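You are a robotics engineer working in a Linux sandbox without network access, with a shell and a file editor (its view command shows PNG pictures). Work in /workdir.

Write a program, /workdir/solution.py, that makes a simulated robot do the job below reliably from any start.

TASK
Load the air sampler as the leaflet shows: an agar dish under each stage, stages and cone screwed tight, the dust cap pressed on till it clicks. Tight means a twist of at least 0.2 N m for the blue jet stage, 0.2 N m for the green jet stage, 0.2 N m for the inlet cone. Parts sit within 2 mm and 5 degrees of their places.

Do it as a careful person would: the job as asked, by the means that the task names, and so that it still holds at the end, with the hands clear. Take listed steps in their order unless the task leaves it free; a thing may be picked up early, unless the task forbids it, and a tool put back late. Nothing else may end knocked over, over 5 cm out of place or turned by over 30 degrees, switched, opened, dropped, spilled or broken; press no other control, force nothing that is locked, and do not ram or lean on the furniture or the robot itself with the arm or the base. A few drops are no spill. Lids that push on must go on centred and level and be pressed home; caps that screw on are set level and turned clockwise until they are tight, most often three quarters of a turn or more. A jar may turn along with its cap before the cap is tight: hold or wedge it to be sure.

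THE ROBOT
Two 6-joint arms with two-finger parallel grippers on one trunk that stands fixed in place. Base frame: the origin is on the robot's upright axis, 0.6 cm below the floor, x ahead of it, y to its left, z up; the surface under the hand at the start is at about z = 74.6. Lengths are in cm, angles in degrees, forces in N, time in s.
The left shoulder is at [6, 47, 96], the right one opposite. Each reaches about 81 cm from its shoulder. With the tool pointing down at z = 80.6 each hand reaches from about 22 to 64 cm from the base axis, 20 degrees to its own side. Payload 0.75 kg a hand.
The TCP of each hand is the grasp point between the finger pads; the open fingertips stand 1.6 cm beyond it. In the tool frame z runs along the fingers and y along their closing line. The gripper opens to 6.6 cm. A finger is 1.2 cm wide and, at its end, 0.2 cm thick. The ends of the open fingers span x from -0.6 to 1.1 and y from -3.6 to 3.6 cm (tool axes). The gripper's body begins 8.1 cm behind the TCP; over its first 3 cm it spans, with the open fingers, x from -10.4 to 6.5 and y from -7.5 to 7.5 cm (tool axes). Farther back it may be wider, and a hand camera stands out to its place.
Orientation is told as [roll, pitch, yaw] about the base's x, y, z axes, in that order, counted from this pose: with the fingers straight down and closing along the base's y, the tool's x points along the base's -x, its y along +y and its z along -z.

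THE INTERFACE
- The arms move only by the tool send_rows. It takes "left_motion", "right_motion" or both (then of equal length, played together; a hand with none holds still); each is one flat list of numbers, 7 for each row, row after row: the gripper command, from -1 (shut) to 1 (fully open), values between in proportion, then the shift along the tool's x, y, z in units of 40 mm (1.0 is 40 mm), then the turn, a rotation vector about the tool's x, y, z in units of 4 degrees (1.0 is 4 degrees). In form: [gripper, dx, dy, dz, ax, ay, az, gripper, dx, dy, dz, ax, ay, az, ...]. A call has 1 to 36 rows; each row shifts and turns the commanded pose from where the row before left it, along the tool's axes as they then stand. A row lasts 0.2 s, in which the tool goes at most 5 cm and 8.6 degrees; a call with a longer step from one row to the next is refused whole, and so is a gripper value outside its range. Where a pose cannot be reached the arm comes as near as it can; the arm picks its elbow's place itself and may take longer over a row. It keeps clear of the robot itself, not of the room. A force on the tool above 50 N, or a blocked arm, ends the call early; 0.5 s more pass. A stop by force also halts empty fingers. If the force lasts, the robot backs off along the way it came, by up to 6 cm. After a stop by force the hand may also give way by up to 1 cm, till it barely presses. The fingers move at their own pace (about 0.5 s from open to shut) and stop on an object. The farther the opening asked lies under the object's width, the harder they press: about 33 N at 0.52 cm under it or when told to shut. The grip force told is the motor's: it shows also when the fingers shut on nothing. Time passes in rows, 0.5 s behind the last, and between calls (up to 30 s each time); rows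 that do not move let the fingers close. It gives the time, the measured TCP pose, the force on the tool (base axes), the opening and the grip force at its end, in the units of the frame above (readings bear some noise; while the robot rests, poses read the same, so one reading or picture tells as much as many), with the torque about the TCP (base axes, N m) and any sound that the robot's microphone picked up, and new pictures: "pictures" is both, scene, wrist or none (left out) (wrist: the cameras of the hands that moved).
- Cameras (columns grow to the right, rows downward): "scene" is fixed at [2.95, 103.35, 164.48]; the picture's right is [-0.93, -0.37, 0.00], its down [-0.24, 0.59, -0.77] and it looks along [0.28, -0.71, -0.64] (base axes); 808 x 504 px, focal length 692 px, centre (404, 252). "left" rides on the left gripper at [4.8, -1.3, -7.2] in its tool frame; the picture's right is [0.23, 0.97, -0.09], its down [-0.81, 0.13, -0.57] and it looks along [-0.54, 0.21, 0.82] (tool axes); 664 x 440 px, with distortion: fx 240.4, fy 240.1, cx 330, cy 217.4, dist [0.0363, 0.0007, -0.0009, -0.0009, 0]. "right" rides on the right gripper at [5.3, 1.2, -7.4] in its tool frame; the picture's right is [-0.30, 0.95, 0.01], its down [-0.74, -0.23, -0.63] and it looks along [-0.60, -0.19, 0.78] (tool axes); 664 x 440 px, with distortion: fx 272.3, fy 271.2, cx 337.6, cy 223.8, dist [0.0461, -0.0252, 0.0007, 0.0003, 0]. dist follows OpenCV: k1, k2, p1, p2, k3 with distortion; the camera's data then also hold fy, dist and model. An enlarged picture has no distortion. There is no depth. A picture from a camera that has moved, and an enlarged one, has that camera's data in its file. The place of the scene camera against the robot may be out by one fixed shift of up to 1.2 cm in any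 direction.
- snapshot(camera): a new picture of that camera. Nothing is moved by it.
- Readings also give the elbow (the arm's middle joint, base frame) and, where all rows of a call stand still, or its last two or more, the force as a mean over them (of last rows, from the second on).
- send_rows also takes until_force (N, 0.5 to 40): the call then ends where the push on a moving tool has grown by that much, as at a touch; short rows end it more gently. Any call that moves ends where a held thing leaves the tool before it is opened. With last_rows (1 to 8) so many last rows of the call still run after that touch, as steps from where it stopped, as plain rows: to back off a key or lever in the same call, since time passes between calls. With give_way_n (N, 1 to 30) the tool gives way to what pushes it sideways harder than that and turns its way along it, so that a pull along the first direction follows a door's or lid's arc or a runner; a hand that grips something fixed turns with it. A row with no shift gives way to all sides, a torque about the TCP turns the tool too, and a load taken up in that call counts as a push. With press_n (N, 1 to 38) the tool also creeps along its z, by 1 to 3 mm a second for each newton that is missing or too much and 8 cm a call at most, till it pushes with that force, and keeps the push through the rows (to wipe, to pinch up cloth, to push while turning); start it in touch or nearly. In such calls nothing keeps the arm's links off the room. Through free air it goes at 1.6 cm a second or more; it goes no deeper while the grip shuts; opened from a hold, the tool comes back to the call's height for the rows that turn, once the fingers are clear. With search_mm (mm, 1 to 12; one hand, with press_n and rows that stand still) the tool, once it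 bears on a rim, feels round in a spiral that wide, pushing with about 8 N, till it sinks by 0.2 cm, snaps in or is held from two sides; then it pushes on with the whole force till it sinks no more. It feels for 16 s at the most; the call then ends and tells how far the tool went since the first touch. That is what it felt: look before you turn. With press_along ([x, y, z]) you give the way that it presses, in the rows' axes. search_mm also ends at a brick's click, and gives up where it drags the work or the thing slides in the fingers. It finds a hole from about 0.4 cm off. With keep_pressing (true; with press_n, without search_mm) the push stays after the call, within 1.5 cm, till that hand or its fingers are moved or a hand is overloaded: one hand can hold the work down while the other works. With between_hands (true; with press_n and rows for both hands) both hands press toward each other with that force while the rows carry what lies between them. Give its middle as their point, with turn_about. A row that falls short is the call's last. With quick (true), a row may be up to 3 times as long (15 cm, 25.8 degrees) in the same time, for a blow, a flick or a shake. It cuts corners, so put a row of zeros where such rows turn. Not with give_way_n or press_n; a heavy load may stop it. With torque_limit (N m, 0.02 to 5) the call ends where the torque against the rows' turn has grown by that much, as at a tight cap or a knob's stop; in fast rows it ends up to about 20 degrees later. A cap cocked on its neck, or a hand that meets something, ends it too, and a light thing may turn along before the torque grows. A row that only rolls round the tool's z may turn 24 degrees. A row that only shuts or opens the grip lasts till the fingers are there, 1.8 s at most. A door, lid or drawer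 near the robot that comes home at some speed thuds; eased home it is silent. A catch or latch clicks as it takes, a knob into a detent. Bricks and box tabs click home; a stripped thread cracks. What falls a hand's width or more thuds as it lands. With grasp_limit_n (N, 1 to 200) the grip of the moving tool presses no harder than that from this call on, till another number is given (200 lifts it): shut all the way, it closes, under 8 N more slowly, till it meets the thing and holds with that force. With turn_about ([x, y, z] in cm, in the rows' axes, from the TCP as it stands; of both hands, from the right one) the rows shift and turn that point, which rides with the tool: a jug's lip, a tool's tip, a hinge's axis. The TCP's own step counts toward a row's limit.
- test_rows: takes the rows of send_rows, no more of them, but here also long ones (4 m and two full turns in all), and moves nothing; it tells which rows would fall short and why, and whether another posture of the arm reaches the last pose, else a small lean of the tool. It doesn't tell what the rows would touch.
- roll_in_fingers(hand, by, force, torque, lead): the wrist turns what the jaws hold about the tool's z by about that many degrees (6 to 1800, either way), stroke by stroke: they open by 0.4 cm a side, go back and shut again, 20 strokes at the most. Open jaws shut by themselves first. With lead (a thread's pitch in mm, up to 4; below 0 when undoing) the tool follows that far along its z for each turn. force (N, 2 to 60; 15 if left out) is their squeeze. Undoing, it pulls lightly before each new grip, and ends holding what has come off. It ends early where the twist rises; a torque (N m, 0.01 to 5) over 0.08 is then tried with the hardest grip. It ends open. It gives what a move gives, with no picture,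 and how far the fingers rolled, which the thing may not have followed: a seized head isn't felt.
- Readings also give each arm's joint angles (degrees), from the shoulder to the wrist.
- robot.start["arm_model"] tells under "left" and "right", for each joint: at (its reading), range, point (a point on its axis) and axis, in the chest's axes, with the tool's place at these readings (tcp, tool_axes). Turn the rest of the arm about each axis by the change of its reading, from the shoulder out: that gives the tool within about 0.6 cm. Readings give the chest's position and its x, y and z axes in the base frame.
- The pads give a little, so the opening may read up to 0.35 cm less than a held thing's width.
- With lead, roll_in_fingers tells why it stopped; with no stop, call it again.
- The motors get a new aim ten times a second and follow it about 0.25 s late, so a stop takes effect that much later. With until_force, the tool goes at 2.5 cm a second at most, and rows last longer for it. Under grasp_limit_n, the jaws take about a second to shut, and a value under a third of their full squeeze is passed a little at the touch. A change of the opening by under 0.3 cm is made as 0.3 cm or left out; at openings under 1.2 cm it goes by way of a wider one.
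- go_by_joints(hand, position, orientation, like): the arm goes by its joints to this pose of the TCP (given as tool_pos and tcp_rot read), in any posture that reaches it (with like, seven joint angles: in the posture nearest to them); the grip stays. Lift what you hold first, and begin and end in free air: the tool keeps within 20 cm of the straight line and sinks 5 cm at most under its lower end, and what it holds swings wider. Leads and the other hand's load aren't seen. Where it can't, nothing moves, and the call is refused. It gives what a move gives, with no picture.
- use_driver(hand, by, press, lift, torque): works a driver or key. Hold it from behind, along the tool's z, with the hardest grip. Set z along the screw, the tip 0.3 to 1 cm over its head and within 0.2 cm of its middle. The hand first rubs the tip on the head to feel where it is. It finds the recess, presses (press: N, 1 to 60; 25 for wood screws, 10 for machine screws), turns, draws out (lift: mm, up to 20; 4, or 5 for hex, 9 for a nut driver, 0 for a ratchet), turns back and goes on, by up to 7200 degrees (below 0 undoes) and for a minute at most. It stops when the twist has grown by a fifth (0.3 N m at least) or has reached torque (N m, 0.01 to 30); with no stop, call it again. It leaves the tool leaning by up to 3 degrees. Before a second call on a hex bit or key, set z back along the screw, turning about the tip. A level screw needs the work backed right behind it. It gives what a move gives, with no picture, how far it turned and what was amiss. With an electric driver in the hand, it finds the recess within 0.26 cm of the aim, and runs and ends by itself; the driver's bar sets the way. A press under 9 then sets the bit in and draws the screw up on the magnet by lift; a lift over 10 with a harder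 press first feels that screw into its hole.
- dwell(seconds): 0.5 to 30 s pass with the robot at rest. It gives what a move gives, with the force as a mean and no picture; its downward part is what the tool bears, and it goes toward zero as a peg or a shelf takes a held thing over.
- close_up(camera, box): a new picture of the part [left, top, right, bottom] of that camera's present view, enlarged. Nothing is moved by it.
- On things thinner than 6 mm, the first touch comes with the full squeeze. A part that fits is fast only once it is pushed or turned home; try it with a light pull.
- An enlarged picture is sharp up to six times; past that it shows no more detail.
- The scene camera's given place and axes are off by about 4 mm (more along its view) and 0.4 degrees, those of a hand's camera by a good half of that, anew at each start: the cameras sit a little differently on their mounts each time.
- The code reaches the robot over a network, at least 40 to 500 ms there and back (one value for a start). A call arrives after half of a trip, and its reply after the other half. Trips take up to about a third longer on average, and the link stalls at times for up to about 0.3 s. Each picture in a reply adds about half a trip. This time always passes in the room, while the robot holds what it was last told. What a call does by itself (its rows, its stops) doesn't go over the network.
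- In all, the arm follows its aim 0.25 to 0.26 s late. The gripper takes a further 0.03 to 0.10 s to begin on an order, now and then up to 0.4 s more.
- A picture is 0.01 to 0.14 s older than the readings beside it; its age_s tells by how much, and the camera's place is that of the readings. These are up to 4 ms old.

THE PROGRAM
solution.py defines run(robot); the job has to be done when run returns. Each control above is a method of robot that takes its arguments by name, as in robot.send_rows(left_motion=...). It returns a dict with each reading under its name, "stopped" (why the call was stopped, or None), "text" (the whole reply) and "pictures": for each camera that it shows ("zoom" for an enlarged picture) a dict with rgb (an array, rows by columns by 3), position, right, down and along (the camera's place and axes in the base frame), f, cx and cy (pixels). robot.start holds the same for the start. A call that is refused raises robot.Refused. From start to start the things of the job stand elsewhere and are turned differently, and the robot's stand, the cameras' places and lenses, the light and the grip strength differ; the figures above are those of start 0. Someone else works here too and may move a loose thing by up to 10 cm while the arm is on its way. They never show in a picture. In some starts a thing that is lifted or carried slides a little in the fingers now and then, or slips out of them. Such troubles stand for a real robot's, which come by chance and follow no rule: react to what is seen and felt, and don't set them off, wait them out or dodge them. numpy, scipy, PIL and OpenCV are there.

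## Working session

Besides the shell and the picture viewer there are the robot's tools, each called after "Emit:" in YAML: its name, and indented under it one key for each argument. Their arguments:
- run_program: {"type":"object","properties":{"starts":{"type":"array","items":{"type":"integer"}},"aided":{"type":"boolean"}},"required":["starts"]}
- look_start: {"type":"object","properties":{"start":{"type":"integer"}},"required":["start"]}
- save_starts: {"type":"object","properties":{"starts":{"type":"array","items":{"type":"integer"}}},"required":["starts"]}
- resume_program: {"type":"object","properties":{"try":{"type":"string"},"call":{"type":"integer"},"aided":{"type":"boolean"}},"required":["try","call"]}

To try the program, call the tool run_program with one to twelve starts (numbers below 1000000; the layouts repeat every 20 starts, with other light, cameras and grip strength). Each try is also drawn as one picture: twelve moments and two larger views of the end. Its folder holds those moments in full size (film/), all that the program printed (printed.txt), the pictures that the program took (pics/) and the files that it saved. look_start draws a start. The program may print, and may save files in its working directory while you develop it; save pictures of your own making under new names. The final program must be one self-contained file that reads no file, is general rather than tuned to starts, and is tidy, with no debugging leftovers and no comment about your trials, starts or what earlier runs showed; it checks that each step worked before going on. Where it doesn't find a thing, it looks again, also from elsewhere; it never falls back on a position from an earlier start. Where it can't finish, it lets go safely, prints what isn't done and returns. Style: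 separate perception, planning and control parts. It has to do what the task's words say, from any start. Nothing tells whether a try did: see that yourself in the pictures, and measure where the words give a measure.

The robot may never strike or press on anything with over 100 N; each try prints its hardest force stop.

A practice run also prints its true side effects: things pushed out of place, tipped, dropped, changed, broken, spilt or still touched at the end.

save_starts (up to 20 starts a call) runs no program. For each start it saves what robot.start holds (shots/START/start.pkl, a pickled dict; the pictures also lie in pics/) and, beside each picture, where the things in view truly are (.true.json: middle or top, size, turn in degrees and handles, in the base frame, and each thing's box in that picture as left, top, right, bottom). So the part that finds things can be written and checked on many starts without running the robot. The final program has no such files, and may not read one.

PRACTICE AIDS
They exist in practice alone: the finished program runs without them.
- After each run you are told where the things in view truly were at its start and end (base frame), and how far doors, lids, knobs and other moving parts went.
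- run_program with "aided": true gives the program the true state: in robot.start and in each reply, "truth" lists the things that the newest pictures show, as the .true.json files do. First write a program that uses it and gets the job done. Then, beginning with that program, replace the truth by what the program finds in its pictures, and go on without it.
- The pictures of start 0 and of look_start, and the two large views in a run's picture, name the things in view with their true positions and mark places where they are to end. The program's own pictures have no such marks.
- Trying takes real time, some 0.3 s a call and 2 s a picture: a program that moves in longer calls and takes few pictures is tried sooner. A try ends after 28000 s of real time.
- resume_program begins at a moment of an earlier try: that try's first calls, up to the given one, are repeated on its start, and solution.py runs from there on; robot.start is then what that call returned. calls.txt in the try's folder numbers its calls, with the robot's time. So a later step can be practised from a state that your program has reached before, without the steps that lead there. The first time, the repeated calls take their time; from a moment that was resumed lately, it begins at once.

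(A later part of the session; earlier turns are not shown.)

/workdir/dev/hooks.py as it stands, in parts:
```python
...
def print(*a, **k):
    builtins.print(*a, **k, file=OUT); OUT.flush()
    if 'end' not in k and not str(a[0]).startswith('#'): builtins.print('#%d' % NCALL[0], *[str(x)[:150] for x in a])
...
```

```bash
cd /workdir && cat runs/044_start503/pics/058_zoom.json | head -c 600; echo; cat > dev/leafsheet.py <<'E'
import sys, glob, json, numpy as np, cv2
run=sys.argv[1]; starts=sys.argv[2].split(',')
tiles=[]
for s in starts:
    best=None
    for f in sorted(glob.glob(f'runs/{run}_start{s}/pics/*_zoom.json'))[:40]:
        d=json.load(open(f))
        a=np.array(d.get('along') or d.get('looks_along'))
        p=np.array(d['position'])
        im=cv2.imread(f[:-5]+'.png')
        hsv=cv2.cvtColor(im,cv2.COLOR_BGR2HSV)
        score=a[0]+0*p[0]
        n=int(f.split('/')[-1][:3])
        if n>8 and (best is None or score>best[0]): best=(score,f,im)
    im=cv2.resize(best[2],(640,520))
    cv2.putText(im,s,(5,25),0,0.9,(0,255,255),2)
    tiles.append(im)
while len(tiles)%3: tiles.append(np.zeros_like(tiles[0]))
cv2.imwrite('view/leafsheet.png',np.vstack([np.hstack(tiles[i:i+3]) for i in range(0,len(tiles),3)]))
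E
python3 dev/leafsheet.py 044 500,501,502,503,504,510
```

```text
{"position": [48.36, 27.29, 109.06], "right": [0.161, 0.9866, -0.0256], "down": [0.8225, -0.1198, 0.556], "along": [0.5455, -0.1105, -0.8308], "f": 238.2, "cx": 336.4, "cy": 215.9, "age_s": 0.048}
```

View /workdir/view/leafsheet.png

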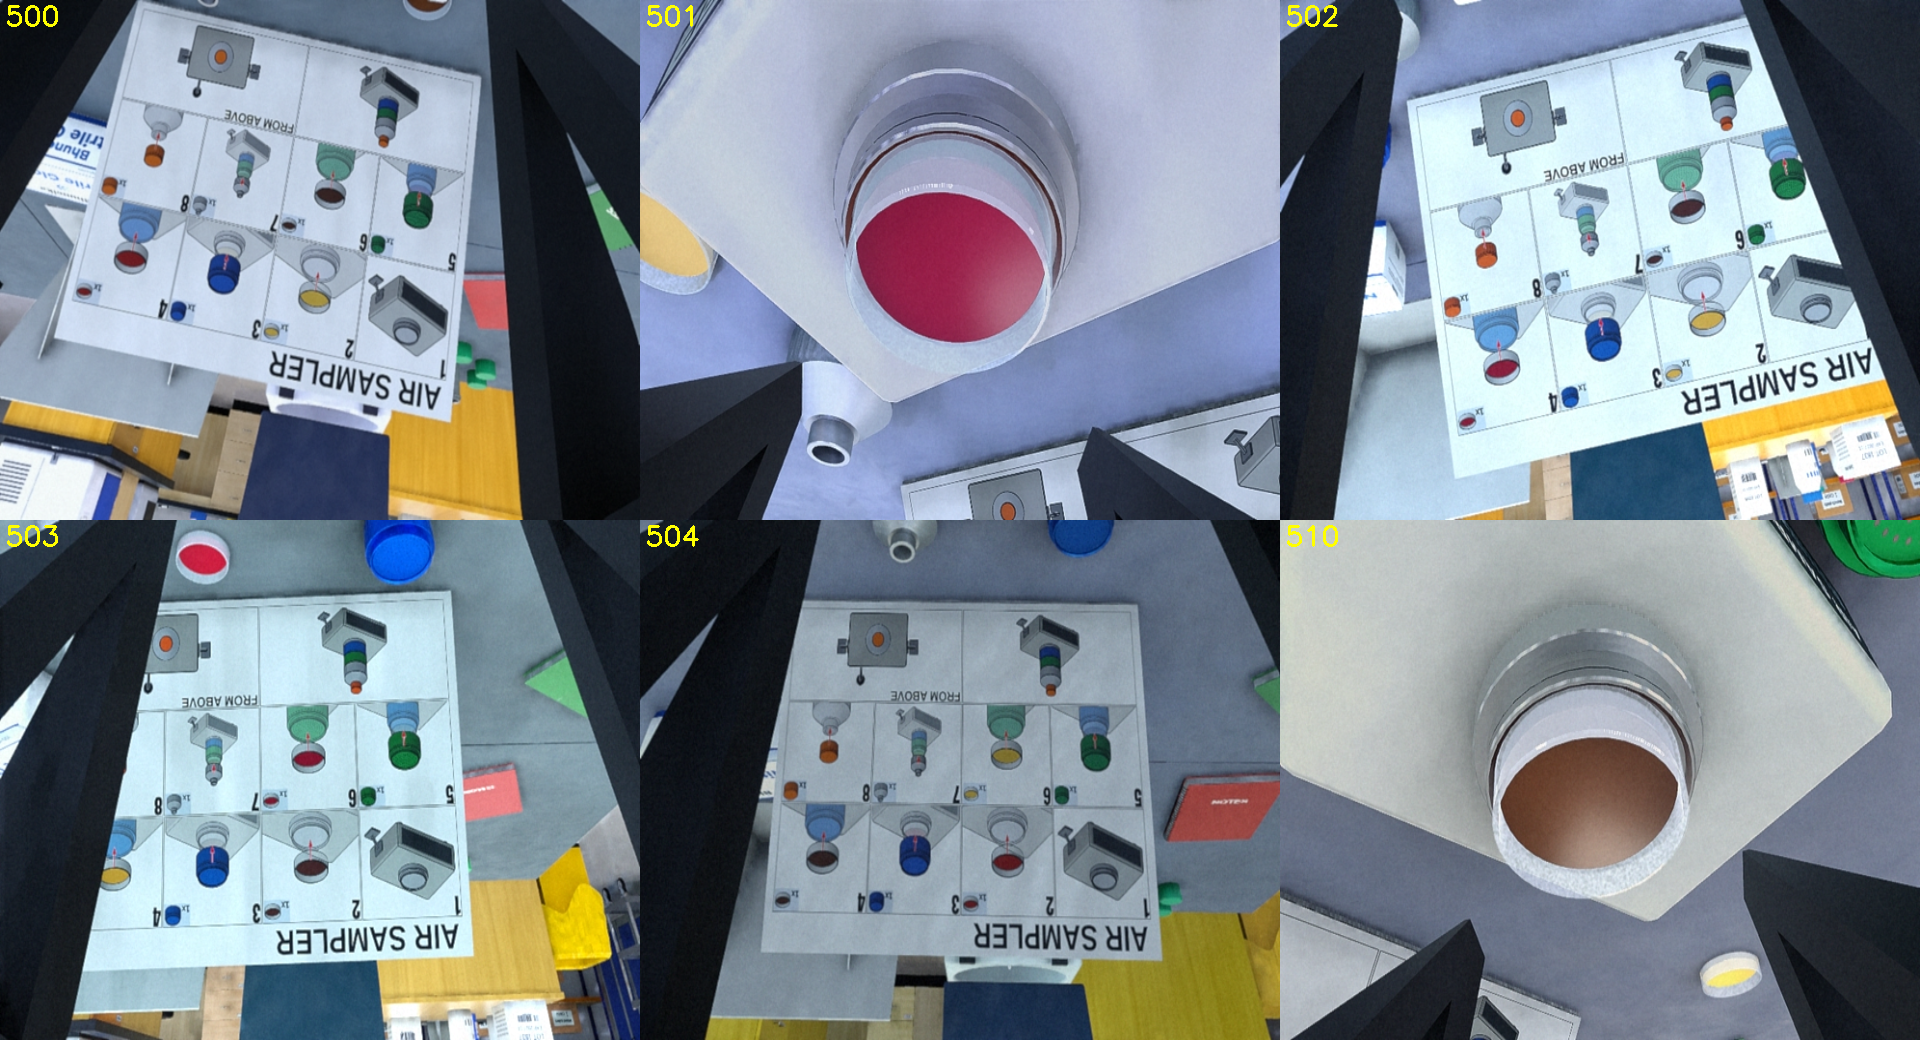

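View /workdir/runs/044_start503/film.png

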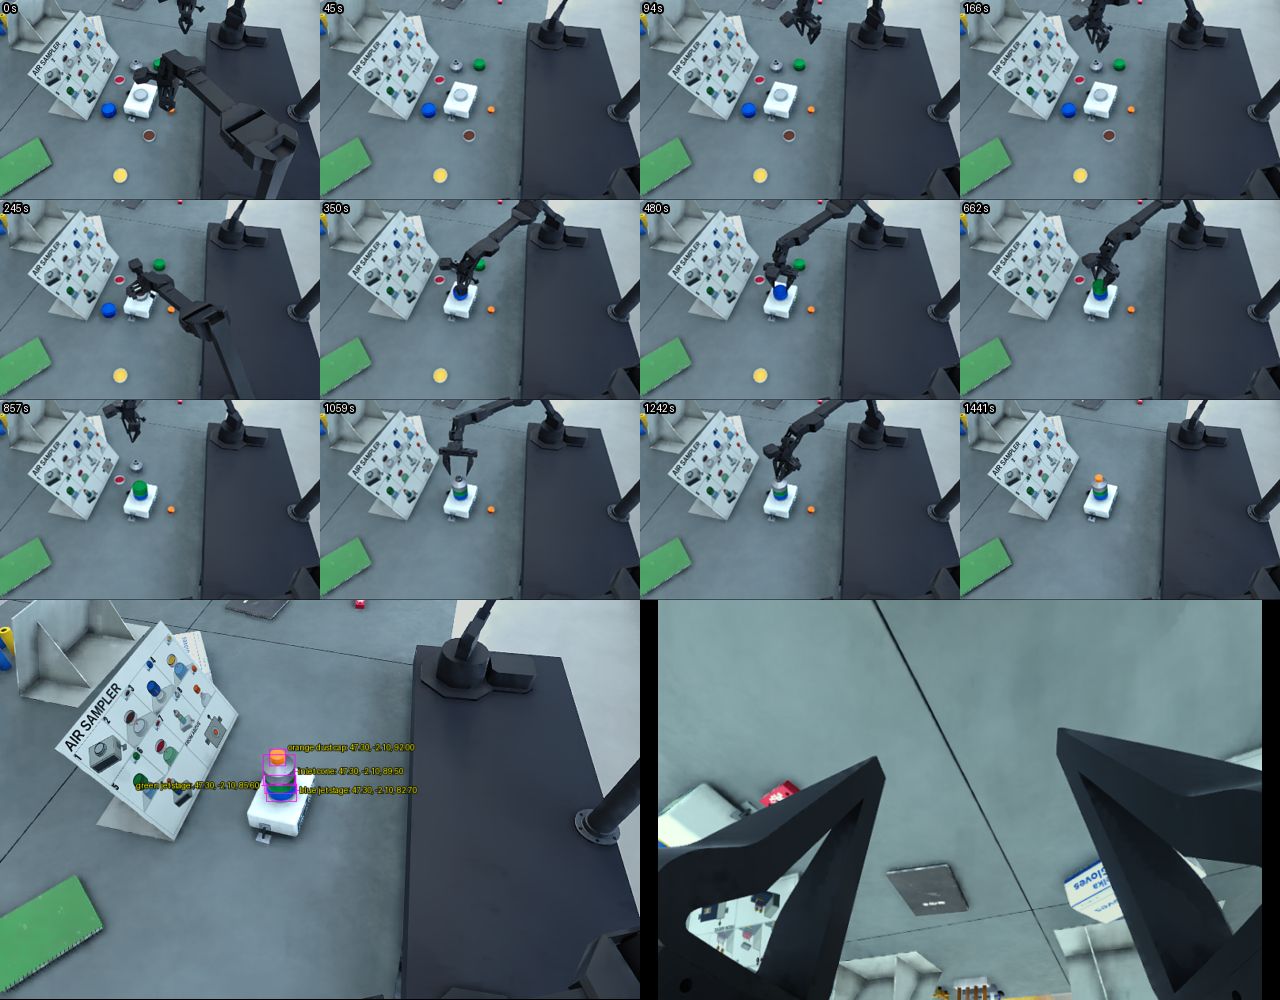

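View /workdir/runs/044_start510/film.png

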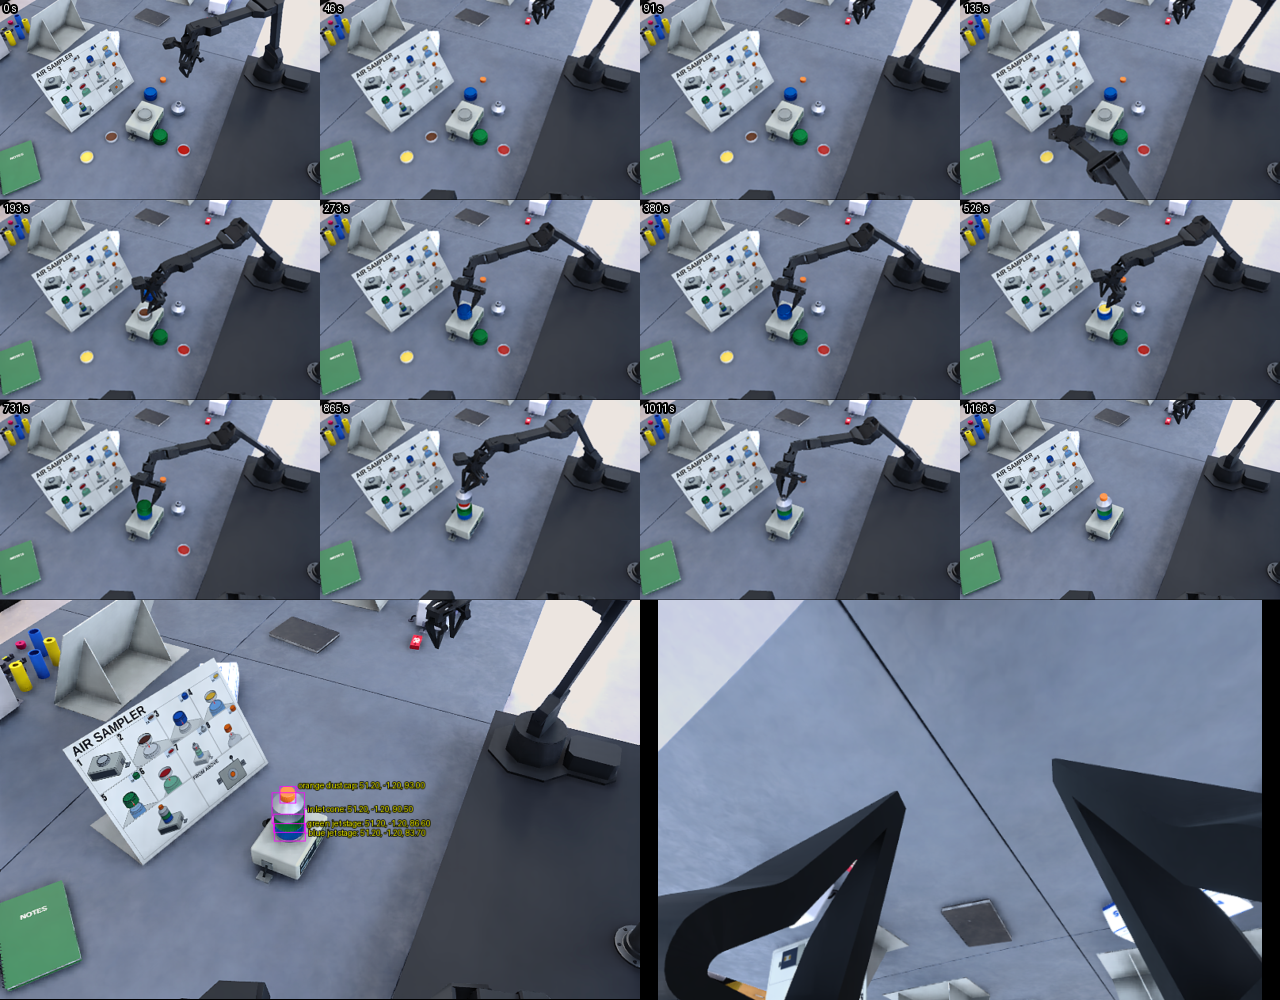

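Emit:
run_program:
  starts: [512,513,514,515,516,517,518,519,520,521,522,523]

```text
start 512: the program ran to its end; ended at 1293 s after 659 calls; force stops 0; side effects: none; picture: runs/045_start512/film.png
truly, at the start (base frame, cm): brown agar dish middle [44.0, 14.2, 73.7], turned 109.0 degrees; yellow agar dish middle [57.4, 1.7, 73.7], turned 63.0 degrees; red agar dish middle [33.5, -1.4, 73.7], turned 146.0 degrees; blue jet stage middle [35.6, -27.0, 74.8], turned 22.0 degrees; green jet stage middle [46.5, -44.0, 74.8], turned 62.0 degrees; inlet cone middle [58.2, -19.4, 75.8], turned -20.0 degrees; orange dust cap middle [53.4, -35.9, 73.8], turned 31.0 degrees
truly, at the end (base frame, cm): brown agar dish middle [45.5, -12.1, 80.9], turned 1.0 degrees; yellow agar dish middle [45.5, -12.1, 83.6], turned 68.0 degrees; red agar dish middle [45.5, -11.9, 86.3], turned -178.0 degrees; blue jet stage middle [45.5, -12.0, 81.5], turned 115.0 degrees; green jet stage middle [45.5, -12.0, 84.2], turned 64.0 degrees; inlet cone middle [45.5, -12.0, 87.9], turned -127.0 degrees; orange dust cap middle [45.5, -12.0, 90.2], turned 73.0 degrees
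green jet stage: stopped in row 13 (right hand): the held thing left the tool; the commanded pose is now the measured one
inlet cone: the part is not under the hand
The sampler is loaded.

start 513: the program ran to its end; ended at 1588 s after 803 calls; force stops 0; side effects: none; picture: runs/045_start513/film.png
truly, at the start (base frame, cm): brown agar dish middle [58.8, 1.8, 75.0], turned -70.0 degrees; yellow agar dish middle [36.2, -41.1, 75.0], turned 41.0 degrees; red agar dish middle [37.7, 3.2, 75.0], turned 113.0 degrees; blue jet stage middle [49.8, -26.0, 76.0], turned -80.0 degrees; green jet stage middle [61.1, -25.3, 76.0], turned 127.0 degrees; inlet cone middle [38.2, -21.3, 76.9], turned -153.0 degrees; orange dust cap middle [53.7, 23.5, 75.1], turned -153.0 degrees
truly, at the end (base frame, cm): brown agar dish middle [50.5, -7.4, 81.6], turned -69.0 degrees; red agar dish middle [50.5, -7.3, 86.7], turned 117.0 degrees; blue jet stage middle [50.5, -7.3, 82.2], turned 167.0 degrees; green jet stage middle [50.5, -7.3, 84.8], turned -31.0 degrees; inlet cone middle [50.5, -7.3, 88.2], turned 101.0 degrees; orange dust cap middle [50.5, -7.3, 90.4], turned -93.0 degrees
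brown agar dish: the part is not under the hand
The sampler is loaded.

start 514: the program ran to its end; ended at 1840 s after 904 calls; force stops 0; side effects: none; picture: runs/045_start514/film.png
truly, at the start (base frame, cm): red agar dish middle [45.3, 24.3, 74.5], turned 96.0 degrees; yellow agar dish middle [66.5, -32.9, 74.5], turned -4.0 degrees; brown agar dish middle [47.6, 17.4, 74.5], turned -98.0 degrees; blue jet stage middle [43.2, -7.3, 75.6], turned 79.0 degrees; green jet stage middle [31.6, -22.0, 75.6], turned 161.0 degrees; inlet cone middle [64.8, -1.7, 76.6], turned -143.0 degrees; orange dust cap middle [60.5, 23.7, 74.7], turned -102.0 degrees
truly, at the end (base frame, cm): red agar dish middle [53.3, -8.4, 81.8], turned -7.0 degrees; brown agar dish middle [53.3, -8.4, 87.4], turned 61.0 degrees; blue jet stage middle [53.3, -8.4, 82.5], turned -37.0 degrees; green jet stage middle [53.3, -8.4, 85.2], turned -103.0 degrees; inlet cone middle [53.3, -8.4, 89.0], turned 70.0 degrees; orange dust cap middle [53.3, -8.4, 91.4], turned -104.0 degrees
inlet cone: the fingers do not get round the part
The sampler is loaded.

start 515: the program ran to its end; ended at 1542 s after 718 calls; force stops 0; side effects: none; picture: runs/045_start515/film.png
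truly, at the start (base frame, cm): red agar dish middle [48.4, 9.5, 75.5], turned -174.0 degrees; yellow agar dish middle [50.1, 24.9, 75.5], turned 167.0 degrees; brown agar dish middle [52.2, -17.8, 75.5], turned 91.0 degrees; blue jet stage middle [62.1, 4.4, 76.6], turned -85.0 degrees; green jet stage middle [33.5, -31.2, 76.6], turned -126.0 degrees; inlet cone middle [34.3, -4.8, 77.7], turned 14.0 degrees; orange dust cap middle [60.5, -18.3, 75.6], turned 51.0 degrees
truly, at the end (base frame, cm): red agar dish middle [45.7, -7.1, 83.1], turned -127.0 degrees; blue jet stage middle [45.7, -7.0, 83.7], turned 137.0 degrees; green jet stage middle [45.7, -7.0, 86.6], turned -85.0 degrees; inlet cone middle [45.7, -7.0, 90.5], turned -61.0 degrees; orange dust cap middle [45.7, -7.0, 93.0], turned 49.0 degrees
yellow agar dish: the part has moved
The sampler is loaded.

start 516: the program ran to its end; ended at 1295 s after 689 calls; force stops 0; side effects: none; picture: runs/045_start516/film.png
truly, at the start (base frame, cm): red agar dish middle [33.5, 20.8, 74.7], turned 22.0 degrees; yellow agar dish middle [56.4, 24.8, 74.7], turned 120.0 degrees; brown agar dish middle [67.7, 32.7, 74.7], turned -95.0 degrees; blue jet stage middle [61.4, -24.1, 75.9], turned -151.0 degrees; green jet stage middle [52.6, -11.2, 75.9], turned 8.0 degrees; inlet cone middle [39.4, -1.3, 76.8], turned 12.0 degrees; orange dust cap middle [54.4, 14.4, 74.9], turned 171.0 degrees
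truly, at the end (base frame, cm): red agar dish middle [48.4, 4.7, 82.0], turned 122.0 degrees; yellow agar dish middle [48.5, 4.7, 84.8], turned 148.0 degrees; brown agar dish middle [48.4, 4.7, 87.6], turned -126.0 degrees; blue jet stage middle [48.4, 4.7, 82.7], turned 99.0 degrees; green jet stage middle [48.4, 4.7, 85.4], turned 156.0 degrees; inlet cone middle [48.4, 4.7, 89.2], turned 155.0 degrees; orange dust cap middle [48.4, 4.7, 91.6], turned -119.0 degrees
The sampler is loaded.

start 517: the program ran to its end; ended at 1451 s after 807 calls; force stops 0; side effects: none; picture: runs/045_start517/film.png
truly, at the start (base frame, cm): brown agar dish middle [43.8, -37.3, 74.1], turned -85.0 degrees; yellow agar dish middle [53.8, 21.8, 74.1], turned -29.0 degrees; red agar dish middle [56.7, -9.6, 74.1], turned -36.0 degrees; blue jet stage middle [52.2, -37.6, 75.1], turned 29.0 degrees; green jet stage middle [60.0, -20.4, 75.1], turned -50.0 degrees; inlet cone middle [44.2, -29.9, 76.0], turned -90.0 degrees; orange dust cap middle [58.9, 29.5, 74.2], turned -25.0 degrees
truly, at the end (base frame, cm): brown agar dish middle [44.7, -9.4, 80.9], turned -99.0 degrees; yellow agar dish middle [44.6, -9.5, 83.5], turned -125.0 degrees; red agar dish middle [44.6, -9.4, 86.1], turned -79.0 degrees; blue jet stage middle [44.6, -9.5, 81.5], turned -166.0 degrees; green jet stage middle [44.6, -9.5, 84.1], turned -141.0 degrees; inlet cone middle [44.6, -9.5, 87.6], turned 81.0 degrees; orange dust cap middle [44.6, -9.5, 89.8], turned -125.0 degrees
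blue jet stage: stopped in row 8 (right hand): the held thing left the tool; the commanded pose is now the measured one
The sampler is loaded.

start 518: the program ran to its end; ended at 2160 s after 1052 calls; force stops 0; side effects: none; picture: runs/045_start518/film.png
truly, at the start (base frame, cm): brown agar dish middle [47.2, 36.9, 74.4], turned -141.0 degrees; yellow agar dish middle [27.1, -17.9, 74.4], turned -83.0 degrees; red agar dish middle [53.6, 19.2, 74.4], turned -20.0 degrees; blue jet stage middle [38.4, -19.9, 75.5], turned -94.0 degrees; green jet stage middle [51.1, -28.8, 75.5], turned 176.0 degrees; inlet cone middle [56.1, -12.5, 76.5], turned -128.0 degrees; orange dust cap middle [60.4, 10.1, 74.5], turned -151.0 degrees
truly, at the end (base frame, cm): brown agar dish middle [47.8, -0.4, 81.5], turned -86.0 degrees; red agar dish middle [47.8, -0.5, 87.0], turned 10.0 degrees; blue jet stage middle [47.8, -0.4, 82.1], turned -16.0 degrees; green jet stage middle [47.8, -0.4, 84.9], turned -132.0 degrees; inlet cone middle [47.8, -0.4, 88.6], turned -45.0 degrees; orange dust cap middle [47.8, -0.4, 90.9], turned -155.0 degrees
blue jet stage: stopped in row 28 (right hand): the held thing left the tool; the commanded pose is now the measured one
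blue jet stage: stopped in row 8 (right hand): the held thing left the tool; the commanded pose is now the measured one
yellow agar dish: stopped in row 15 (right hand): the held thing left the tool; the commanded pose is now the measured one
green jet stage: stopped in row 5 (right hand): the held thing left the tool; the commanded pose is now the measured one
The sampler is loaded.

start 519: the program ran to its end; ended at 1489 s after 701 calls; force stops 0; side effects: none; picture: runs/045_start519/film.png
truly, at the start (base frame, cm): red agar dish middle [57.8, -22.9, 74.2], turned 64.0 degrees; yellow agar dish middle [33.3, -7.2, 74.2], turned 67.0 degrees; brown agar dish middle [62.3, 15.3, 74.2], turned 132.0 degrees; blue jet stage middle [62.1, -1.3, 75.4], turned -142.0 degrees; green jet stage middle [39.2, -27.4, 75.4], turned -5.0 degrees; inlet cone middle [29.3, -22.8, 76.4], turned 96.0 degrees; orange dust cap middle [42.3, 7.3, 74.4], turned 103.0 degrees; leaflet middle [79.6, -14.9, 85.9], turned -95.0 degrees
truly, at the end (base frame, cm): yellow agar dish middle [44.9, -9.3, 84.6], turned 136.0 degrees; brown agar dish middle [44.8, -9.3, 87.4], turned 66.0 degrees; blue jet stage middle [44.8, -9.4, 82.4], turned -59.0 degrees; green jet stage middle [44.8, -9.4, 85.2], turned -30.0 degrees; inlet cone middle [44.8, -9.4, 89.1], turned 56.0 degrees; orange dust cap middle [44.8, -9.4, 91.5], turned 132.0 degrees
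The sampler is loaded.

start 520: the program ran to its end; ended at 1524 s after 681 calls; force stops 0; side effects: none; picture: runs/045_start520/film.png
truly, at the start (base frame, cm): yellow agar dish middle [45.1, -4.4, 75.2], turned -152.0 degrees; red agar dish middle [47.0, 45.0, 75.2], turned -59.0 degrees; brown agar dish middle [55.8, 25.9, 75.2], turned -14.0 degrees; blue jet stage middle [36.3, 7.2, 76.3], turned 36.0 degrees; green jet stage middle [38.9, -11.7, 76.3], turned 171.0 degrees; inlet cone middle [54.6, 5.1, 77.2], turned -38.0 degrees; orange dust cap middle [38.2, 36.3, 75.3], turned -20.0 degrees
truly, at the end (base frame, cm): yellow agar dish middle [46.4, 20.5, 82.0], turned -122.0 degrees; red agar dish middle [46.4, 20.3, 84.6], turned -9.0 degrees; brown agar dish middle [46.3, 20.3, 87.2], turned 86.0 degrees; blue jet stage middle [46.3, 20.4, 82.6], turned -6.0 degrees; green jet stage middle [46.3, 20.4, 85.2], turned 97.0 degrees; inlet cone middle [46.3, 20.4, 88.7], turned -142.0 degrees; orange dust cap middle [46.3, 20.4, 90.9], turned 71.0 degrees; crusted electrode middle [43.9, -76.6, 75.3], turned -84.0 degrees
The sampler is loaded.

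start 521: the program ran to its end; ended at 1335 s after 765 calls; force stops 0; side effects: none; picture: runs/045_start521/film.png
truly, at the start (base frame, cm): red agar dish middle [58.3, 27.9, 74.8], turned -137.0 degrees; yellow agar dish middle [46.1, -13.1, 74.8], turned 108.0 degrees; brown agar dish middle [35.7, 6.9, 74.8], turned -141.0 degrees; blue jet stage middle [36.4, -14.0, 76.0], turned -86.0 degrees; green jet stage middle [42.3, -27.6, 76.0], turned -106.0 degrees; inlet cone middle [56.9, -11.6, 77.0], turned 122.0 degrees; orange dust cap middle [37.8, 26.0, 74.9], turned -114.0 degrees
truly, at the end (base frame, cm): red agar dish middle [49.3, 2.8, 82.4], turned -134.0 degrees; yellow agar dish middle [49.2, 2.7, 85.3], turned 79.0 degrees; brown agar dish middle [49.4, 2.7, 88.2], turned 147.0 degrees; blue jet stage middle [49.3, 2.8, 83.0], turned 176.0 degrees; green jet stage middle [49.3, 2.8, 85.9], turned -102.0 degrees; inlet cone middle [49.3, 2.8, 89.8], turned -8.0 degrees; orange dust cap middle [49.3, 2.8, 92.3], turned -15.0 degrees
The sampler is loaded.

start 522: the program ran to its end; ended at 1526 s after 844 calls; force stops 0; side effects: none; picture: runs/045_start522/film.png
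truly, at the start (base frame, cm): yellow agar dish middle [53.9, 23.2, 74.3], turned 62.0 degrees; red agar dish middle [33.3, -3.2, 74.3], turned 171.0 degrees; brown agar dish middle [34.1, -15.3, 74.3], turned 80.0 degrees; blue jet stage middle [73.1, -24.6, 75.5], turned 177.0 degrees; green jet stage middle [52.9, -26.3, 75.5], turned -23.0 degrees; inlet cone middle [58.9, -16.4, 76.4], turned -62.0 degrees; orange dust cap middle [46.4, 15.0, 74.5], turned -171.0 degrees
truly, at the end (base frame, cm): yellow agar dish middle [48.8, -1.2, 81.5], turned -19.0 degrees; red agar dish middle [48.8, -1.0, 84.3], turned -125.0 degrees; brown agar dish middle [48.7, -1.0, 87.0], turned 178.0 degrees; blue jet stage middle [48.8, -1.1, 82.2], turned 23.0 degrees; green jet stage middle [48.8, -1.1, 84.9], turned -113.0 degrees; inlet cone middle [48.8, -1.1, 88.6], turned 146.0 degrees; orange dust cap middle [48.8, -1.1, 90.9], turned -102.0 degrees
The sampler is loaded.

start 523: the program ran to its end; ended at 1322 s after 676 calls; force stops 0; side effects: none; picture: runs/045_start523/film.png
truly, at the start (base frame, cm): brown agar dish middle [40.5, 14.9, 74.4], turned 84.0 degrees; yellow agar dish middle [48.5, 33.6, 74.4], turned -33.0 degrees; red agar dish middle [61.9, -14.9, 74.4], turned 29.0 degrees; blue jet stage middle [61.4, 5.3, 75.6], turned 69.0 degrees; green jet stage middle [42.6, -28.1, 75.6], turned -114.0 degrees; inlet cone middle [54.8, -24.8, 76.6], turned 58.0 degrees; orange dust cap middle [32.6, 0.1, 74.6], turned 121.0 degrees
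truly, at the end (base frame, cm): brown agar dish middle [47.4, -2.1, 82.0], turned 168.0 degrees; yellow agar dish middle [47.3, -2.1, 84.9], turned -165.0 degrees; blue jet stage middle [47.3, -2.1, 82.7], turned -101.0 degrees; green jet stage middle [47.3, -2.1, 85.6], turned -152.0 degrees; inlet cone middle [47.3, -2.1, 89.5], turned -57.0 degrees; orange dust cap middle [47.3, -2.1, 92.0], turned 168.0 degrees
inlet cone: the part is not under the hand
The sampler is loaded.
```

View /workdir/runs/045_start518/film.png

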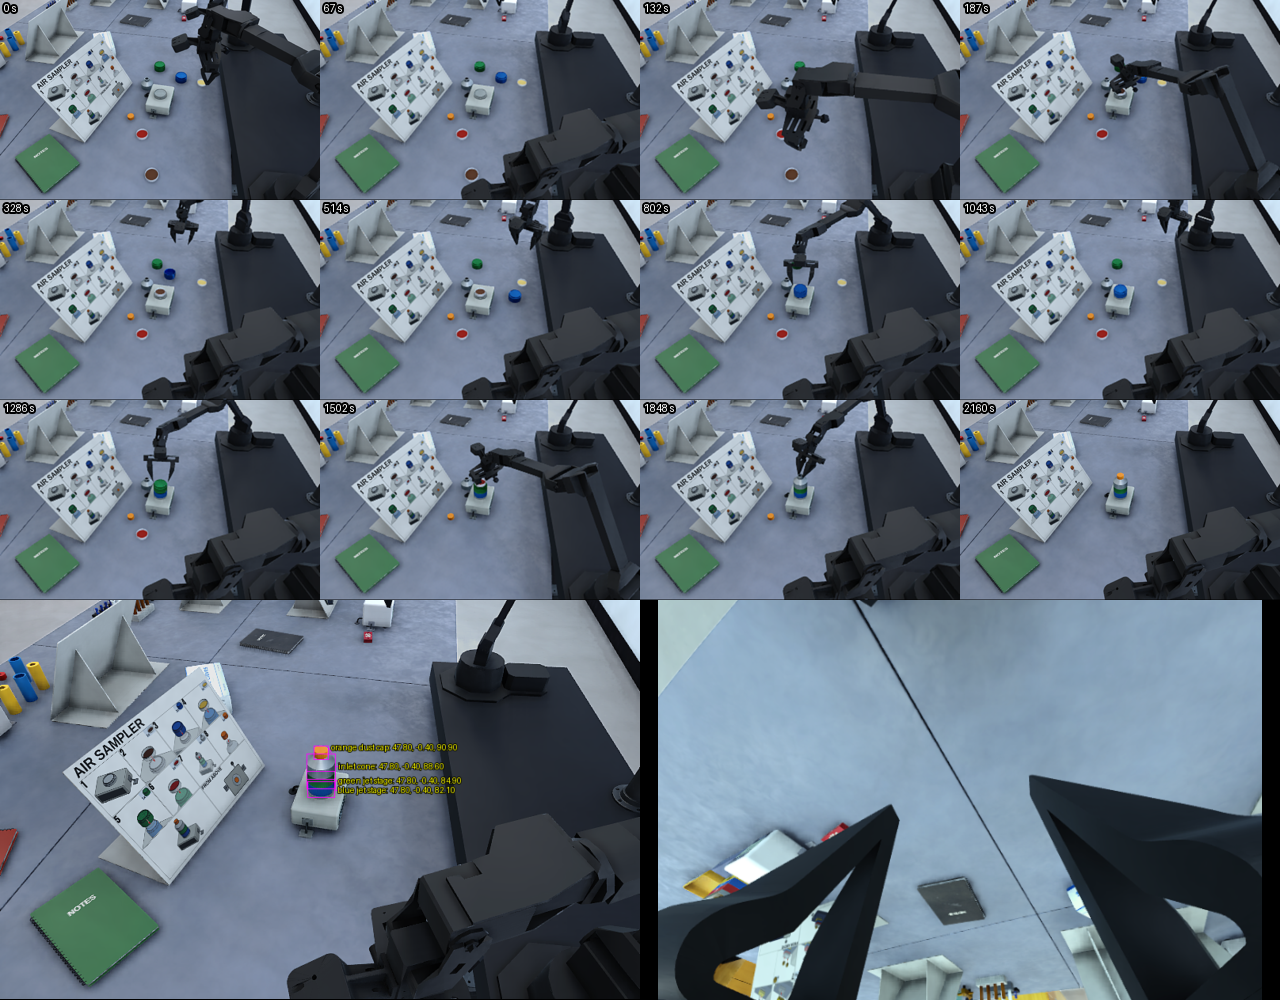

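View /workdir/runs/045_start515/film.png

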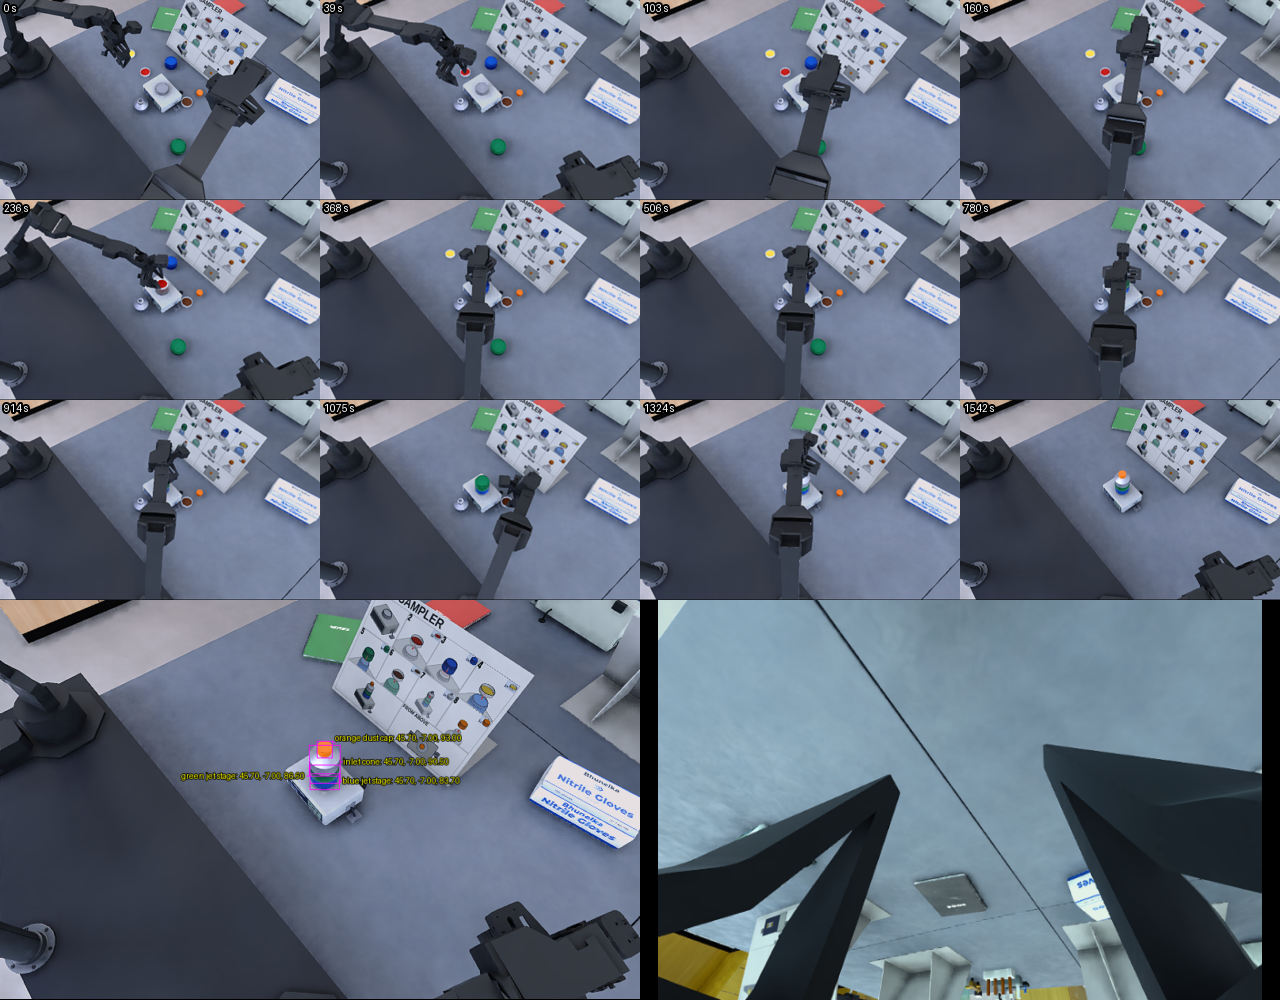

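```bash
cd /workdir && python3 - <<'E'
sc=[.957,1.065,1.018,1.078,.947,1.018,1.078,1.0,.965,1.043,1.065,.992,1.007,.939,1.03,1.065,1.026,.957,1.0,1.053]
# start: blue on bench, then end heights blue, green, cone, cap
d={500:(76.3,82.6,85.2,88.7,90.9),501:(76.0,83.0,85.9,89.8,92.3),502:(75.5,82.2,84.9,88.6,90.9),503:(75.6,82.7,85.6,89.5,92.0),
504:(75.8,82.1,84.7,88.1,90.3),505:(75.3,82.0,None,88.5,90.9),506:(75.8,82.9,85.8,89.7,92.2),507:(75.8,82.3,None,88.7,91.0),
508:(75.6,82.0,84.6,88.2,90.4),509:(75.4,82.3,85.2,89.0,91.4),510:(76.7,83.7,86.6,90.5,93.0),511:(76.2,82.7,85.4,89.1,91.4),
512:(74.8,81.5,84.2,87.9,90.2),513:(76.0,82.2,84.8,88.2,90.4),514:(75.6,82.5,85.2,89.0,91.4),515:(76.6,83.7,86.6,90.5,93.0),
516:(75.9,82.7,85.4,89.2,91.6),517:(75.1,81.5,84.1,87.6,89.8),518:(75.5,82.1,84.9,88.6,90.9),519:(75.4,82.4,85.2,89.1,91.5),
520:(76.3,82.6,85.2,88.7,90.9),521:(76.0,83.0,85.9,89.8,92.3),522:(75.5,82.2,84.9,88.6,90.9),523:(75.6,82.7,85.6,89.5,92.0)}
for s,(b0,*z) in d.items():
    k=sc[s%20]; want=[6.6,9.3,12.95,15.25]
    print(s,[None if v is None else round(v-b0-w*k,2) for v,w in zip(z,want)])
E
for d in runs/044_start5* runs/045_start5*; do cmp -s $d/solution.py solution.py || echo differs $d; done
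echo slips: $(cat runs/04[45]_start5*/printed.txt | grep -c 'left the tool') in $(grep -l 'left the tool' runs/04[45]_start5*/printed.txt | wc -l) tries
echo moved/not under hand: $(grep -l -E 'has moved|not under' runs/04[45]_start5*/printed.txt | wc -l)
echo loaded: $(grep -l 'is loaded' runs/04[45]_start5*/printed.txt | wc -l)
grep -n -i -E 'start [0-9]|trial|earlier run|layout|todo|xxx' solution.py | head
```

```text
500 [-0.02, -0.0, 0.01, 0.01]
501 [-0.03, -0.0, 0.01, 0.06]
502 [-0.02, -0.07, -0.08, -0.12]
503 [-0.01, -0.03, -0.06, -0.04]
504 [0.05, 0.09, 0.04, 0.06]
505 [-0.02, None, 0.02, 0.08]
506 [-0.01, -0.03, -0.06, -0.04]
507 [-0.1, None, -0.05, -0.05]
508 [0.03, 0.03, 0.1, 0.08]
509 [0.02, 0.1, 0.09, 0.09]
510 [-0.03, -0.0, 0.01, 0.06]
511 [-0.05, -0.03, 0.05, 0.07]
512 [0.05, 0.03, 0.06, 0.04]
513 [0.0, 0.07, 0.04, 0.08]
514 [0.1, 0.02, 0.06, 0.09]
515 [0.07, 0.1, 0.11, 0.16]
516 [0.03, -0.04, 0.01, 0.05]
517 [0.08, 0.1, 0.11, 0.11]
518 [-0.0, 0.1, 0.15, 0.15]
519 [0.05, 0.01, 0.06, 0.04]
520 [-0.02, -0.0, 0.01, 0.01]
521 [-0.03, -0.0, 0.01, 0.06]
522 [-0.02, -0.07, -0.08, -0.12]
523 [-0.01, -0.03, -0.06, -0.04]
slips: 8 in 4 tries
moved/not under hand: 8
loaded: 24
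```

```bash
cd /workdir && cmp solution.py runs/044_start500/solution.py && cmp solution.py runs/045_start523/solution.py && echo "same as tested" && python3 -c "import solution; print(callable(solution.run))"; grep -c -E '#D|open\(|imread|imwrite|pickle|np\.(load|save)' solution.py; cat runs/04[45]_start5*/printed.txt | sed -E 's/^[a-z ]+: //; s/stopped in row [0-9]+ //' | sort | uniq -c
```

```text
same as tested
True
0
      8 (right hand): the held thing left the tool; the commanded pose is now the measured one
     24 The sampler is loaded.
      1 the fingers do not get round the part
      2 the part has moved
      6 the part is not under the hand
```

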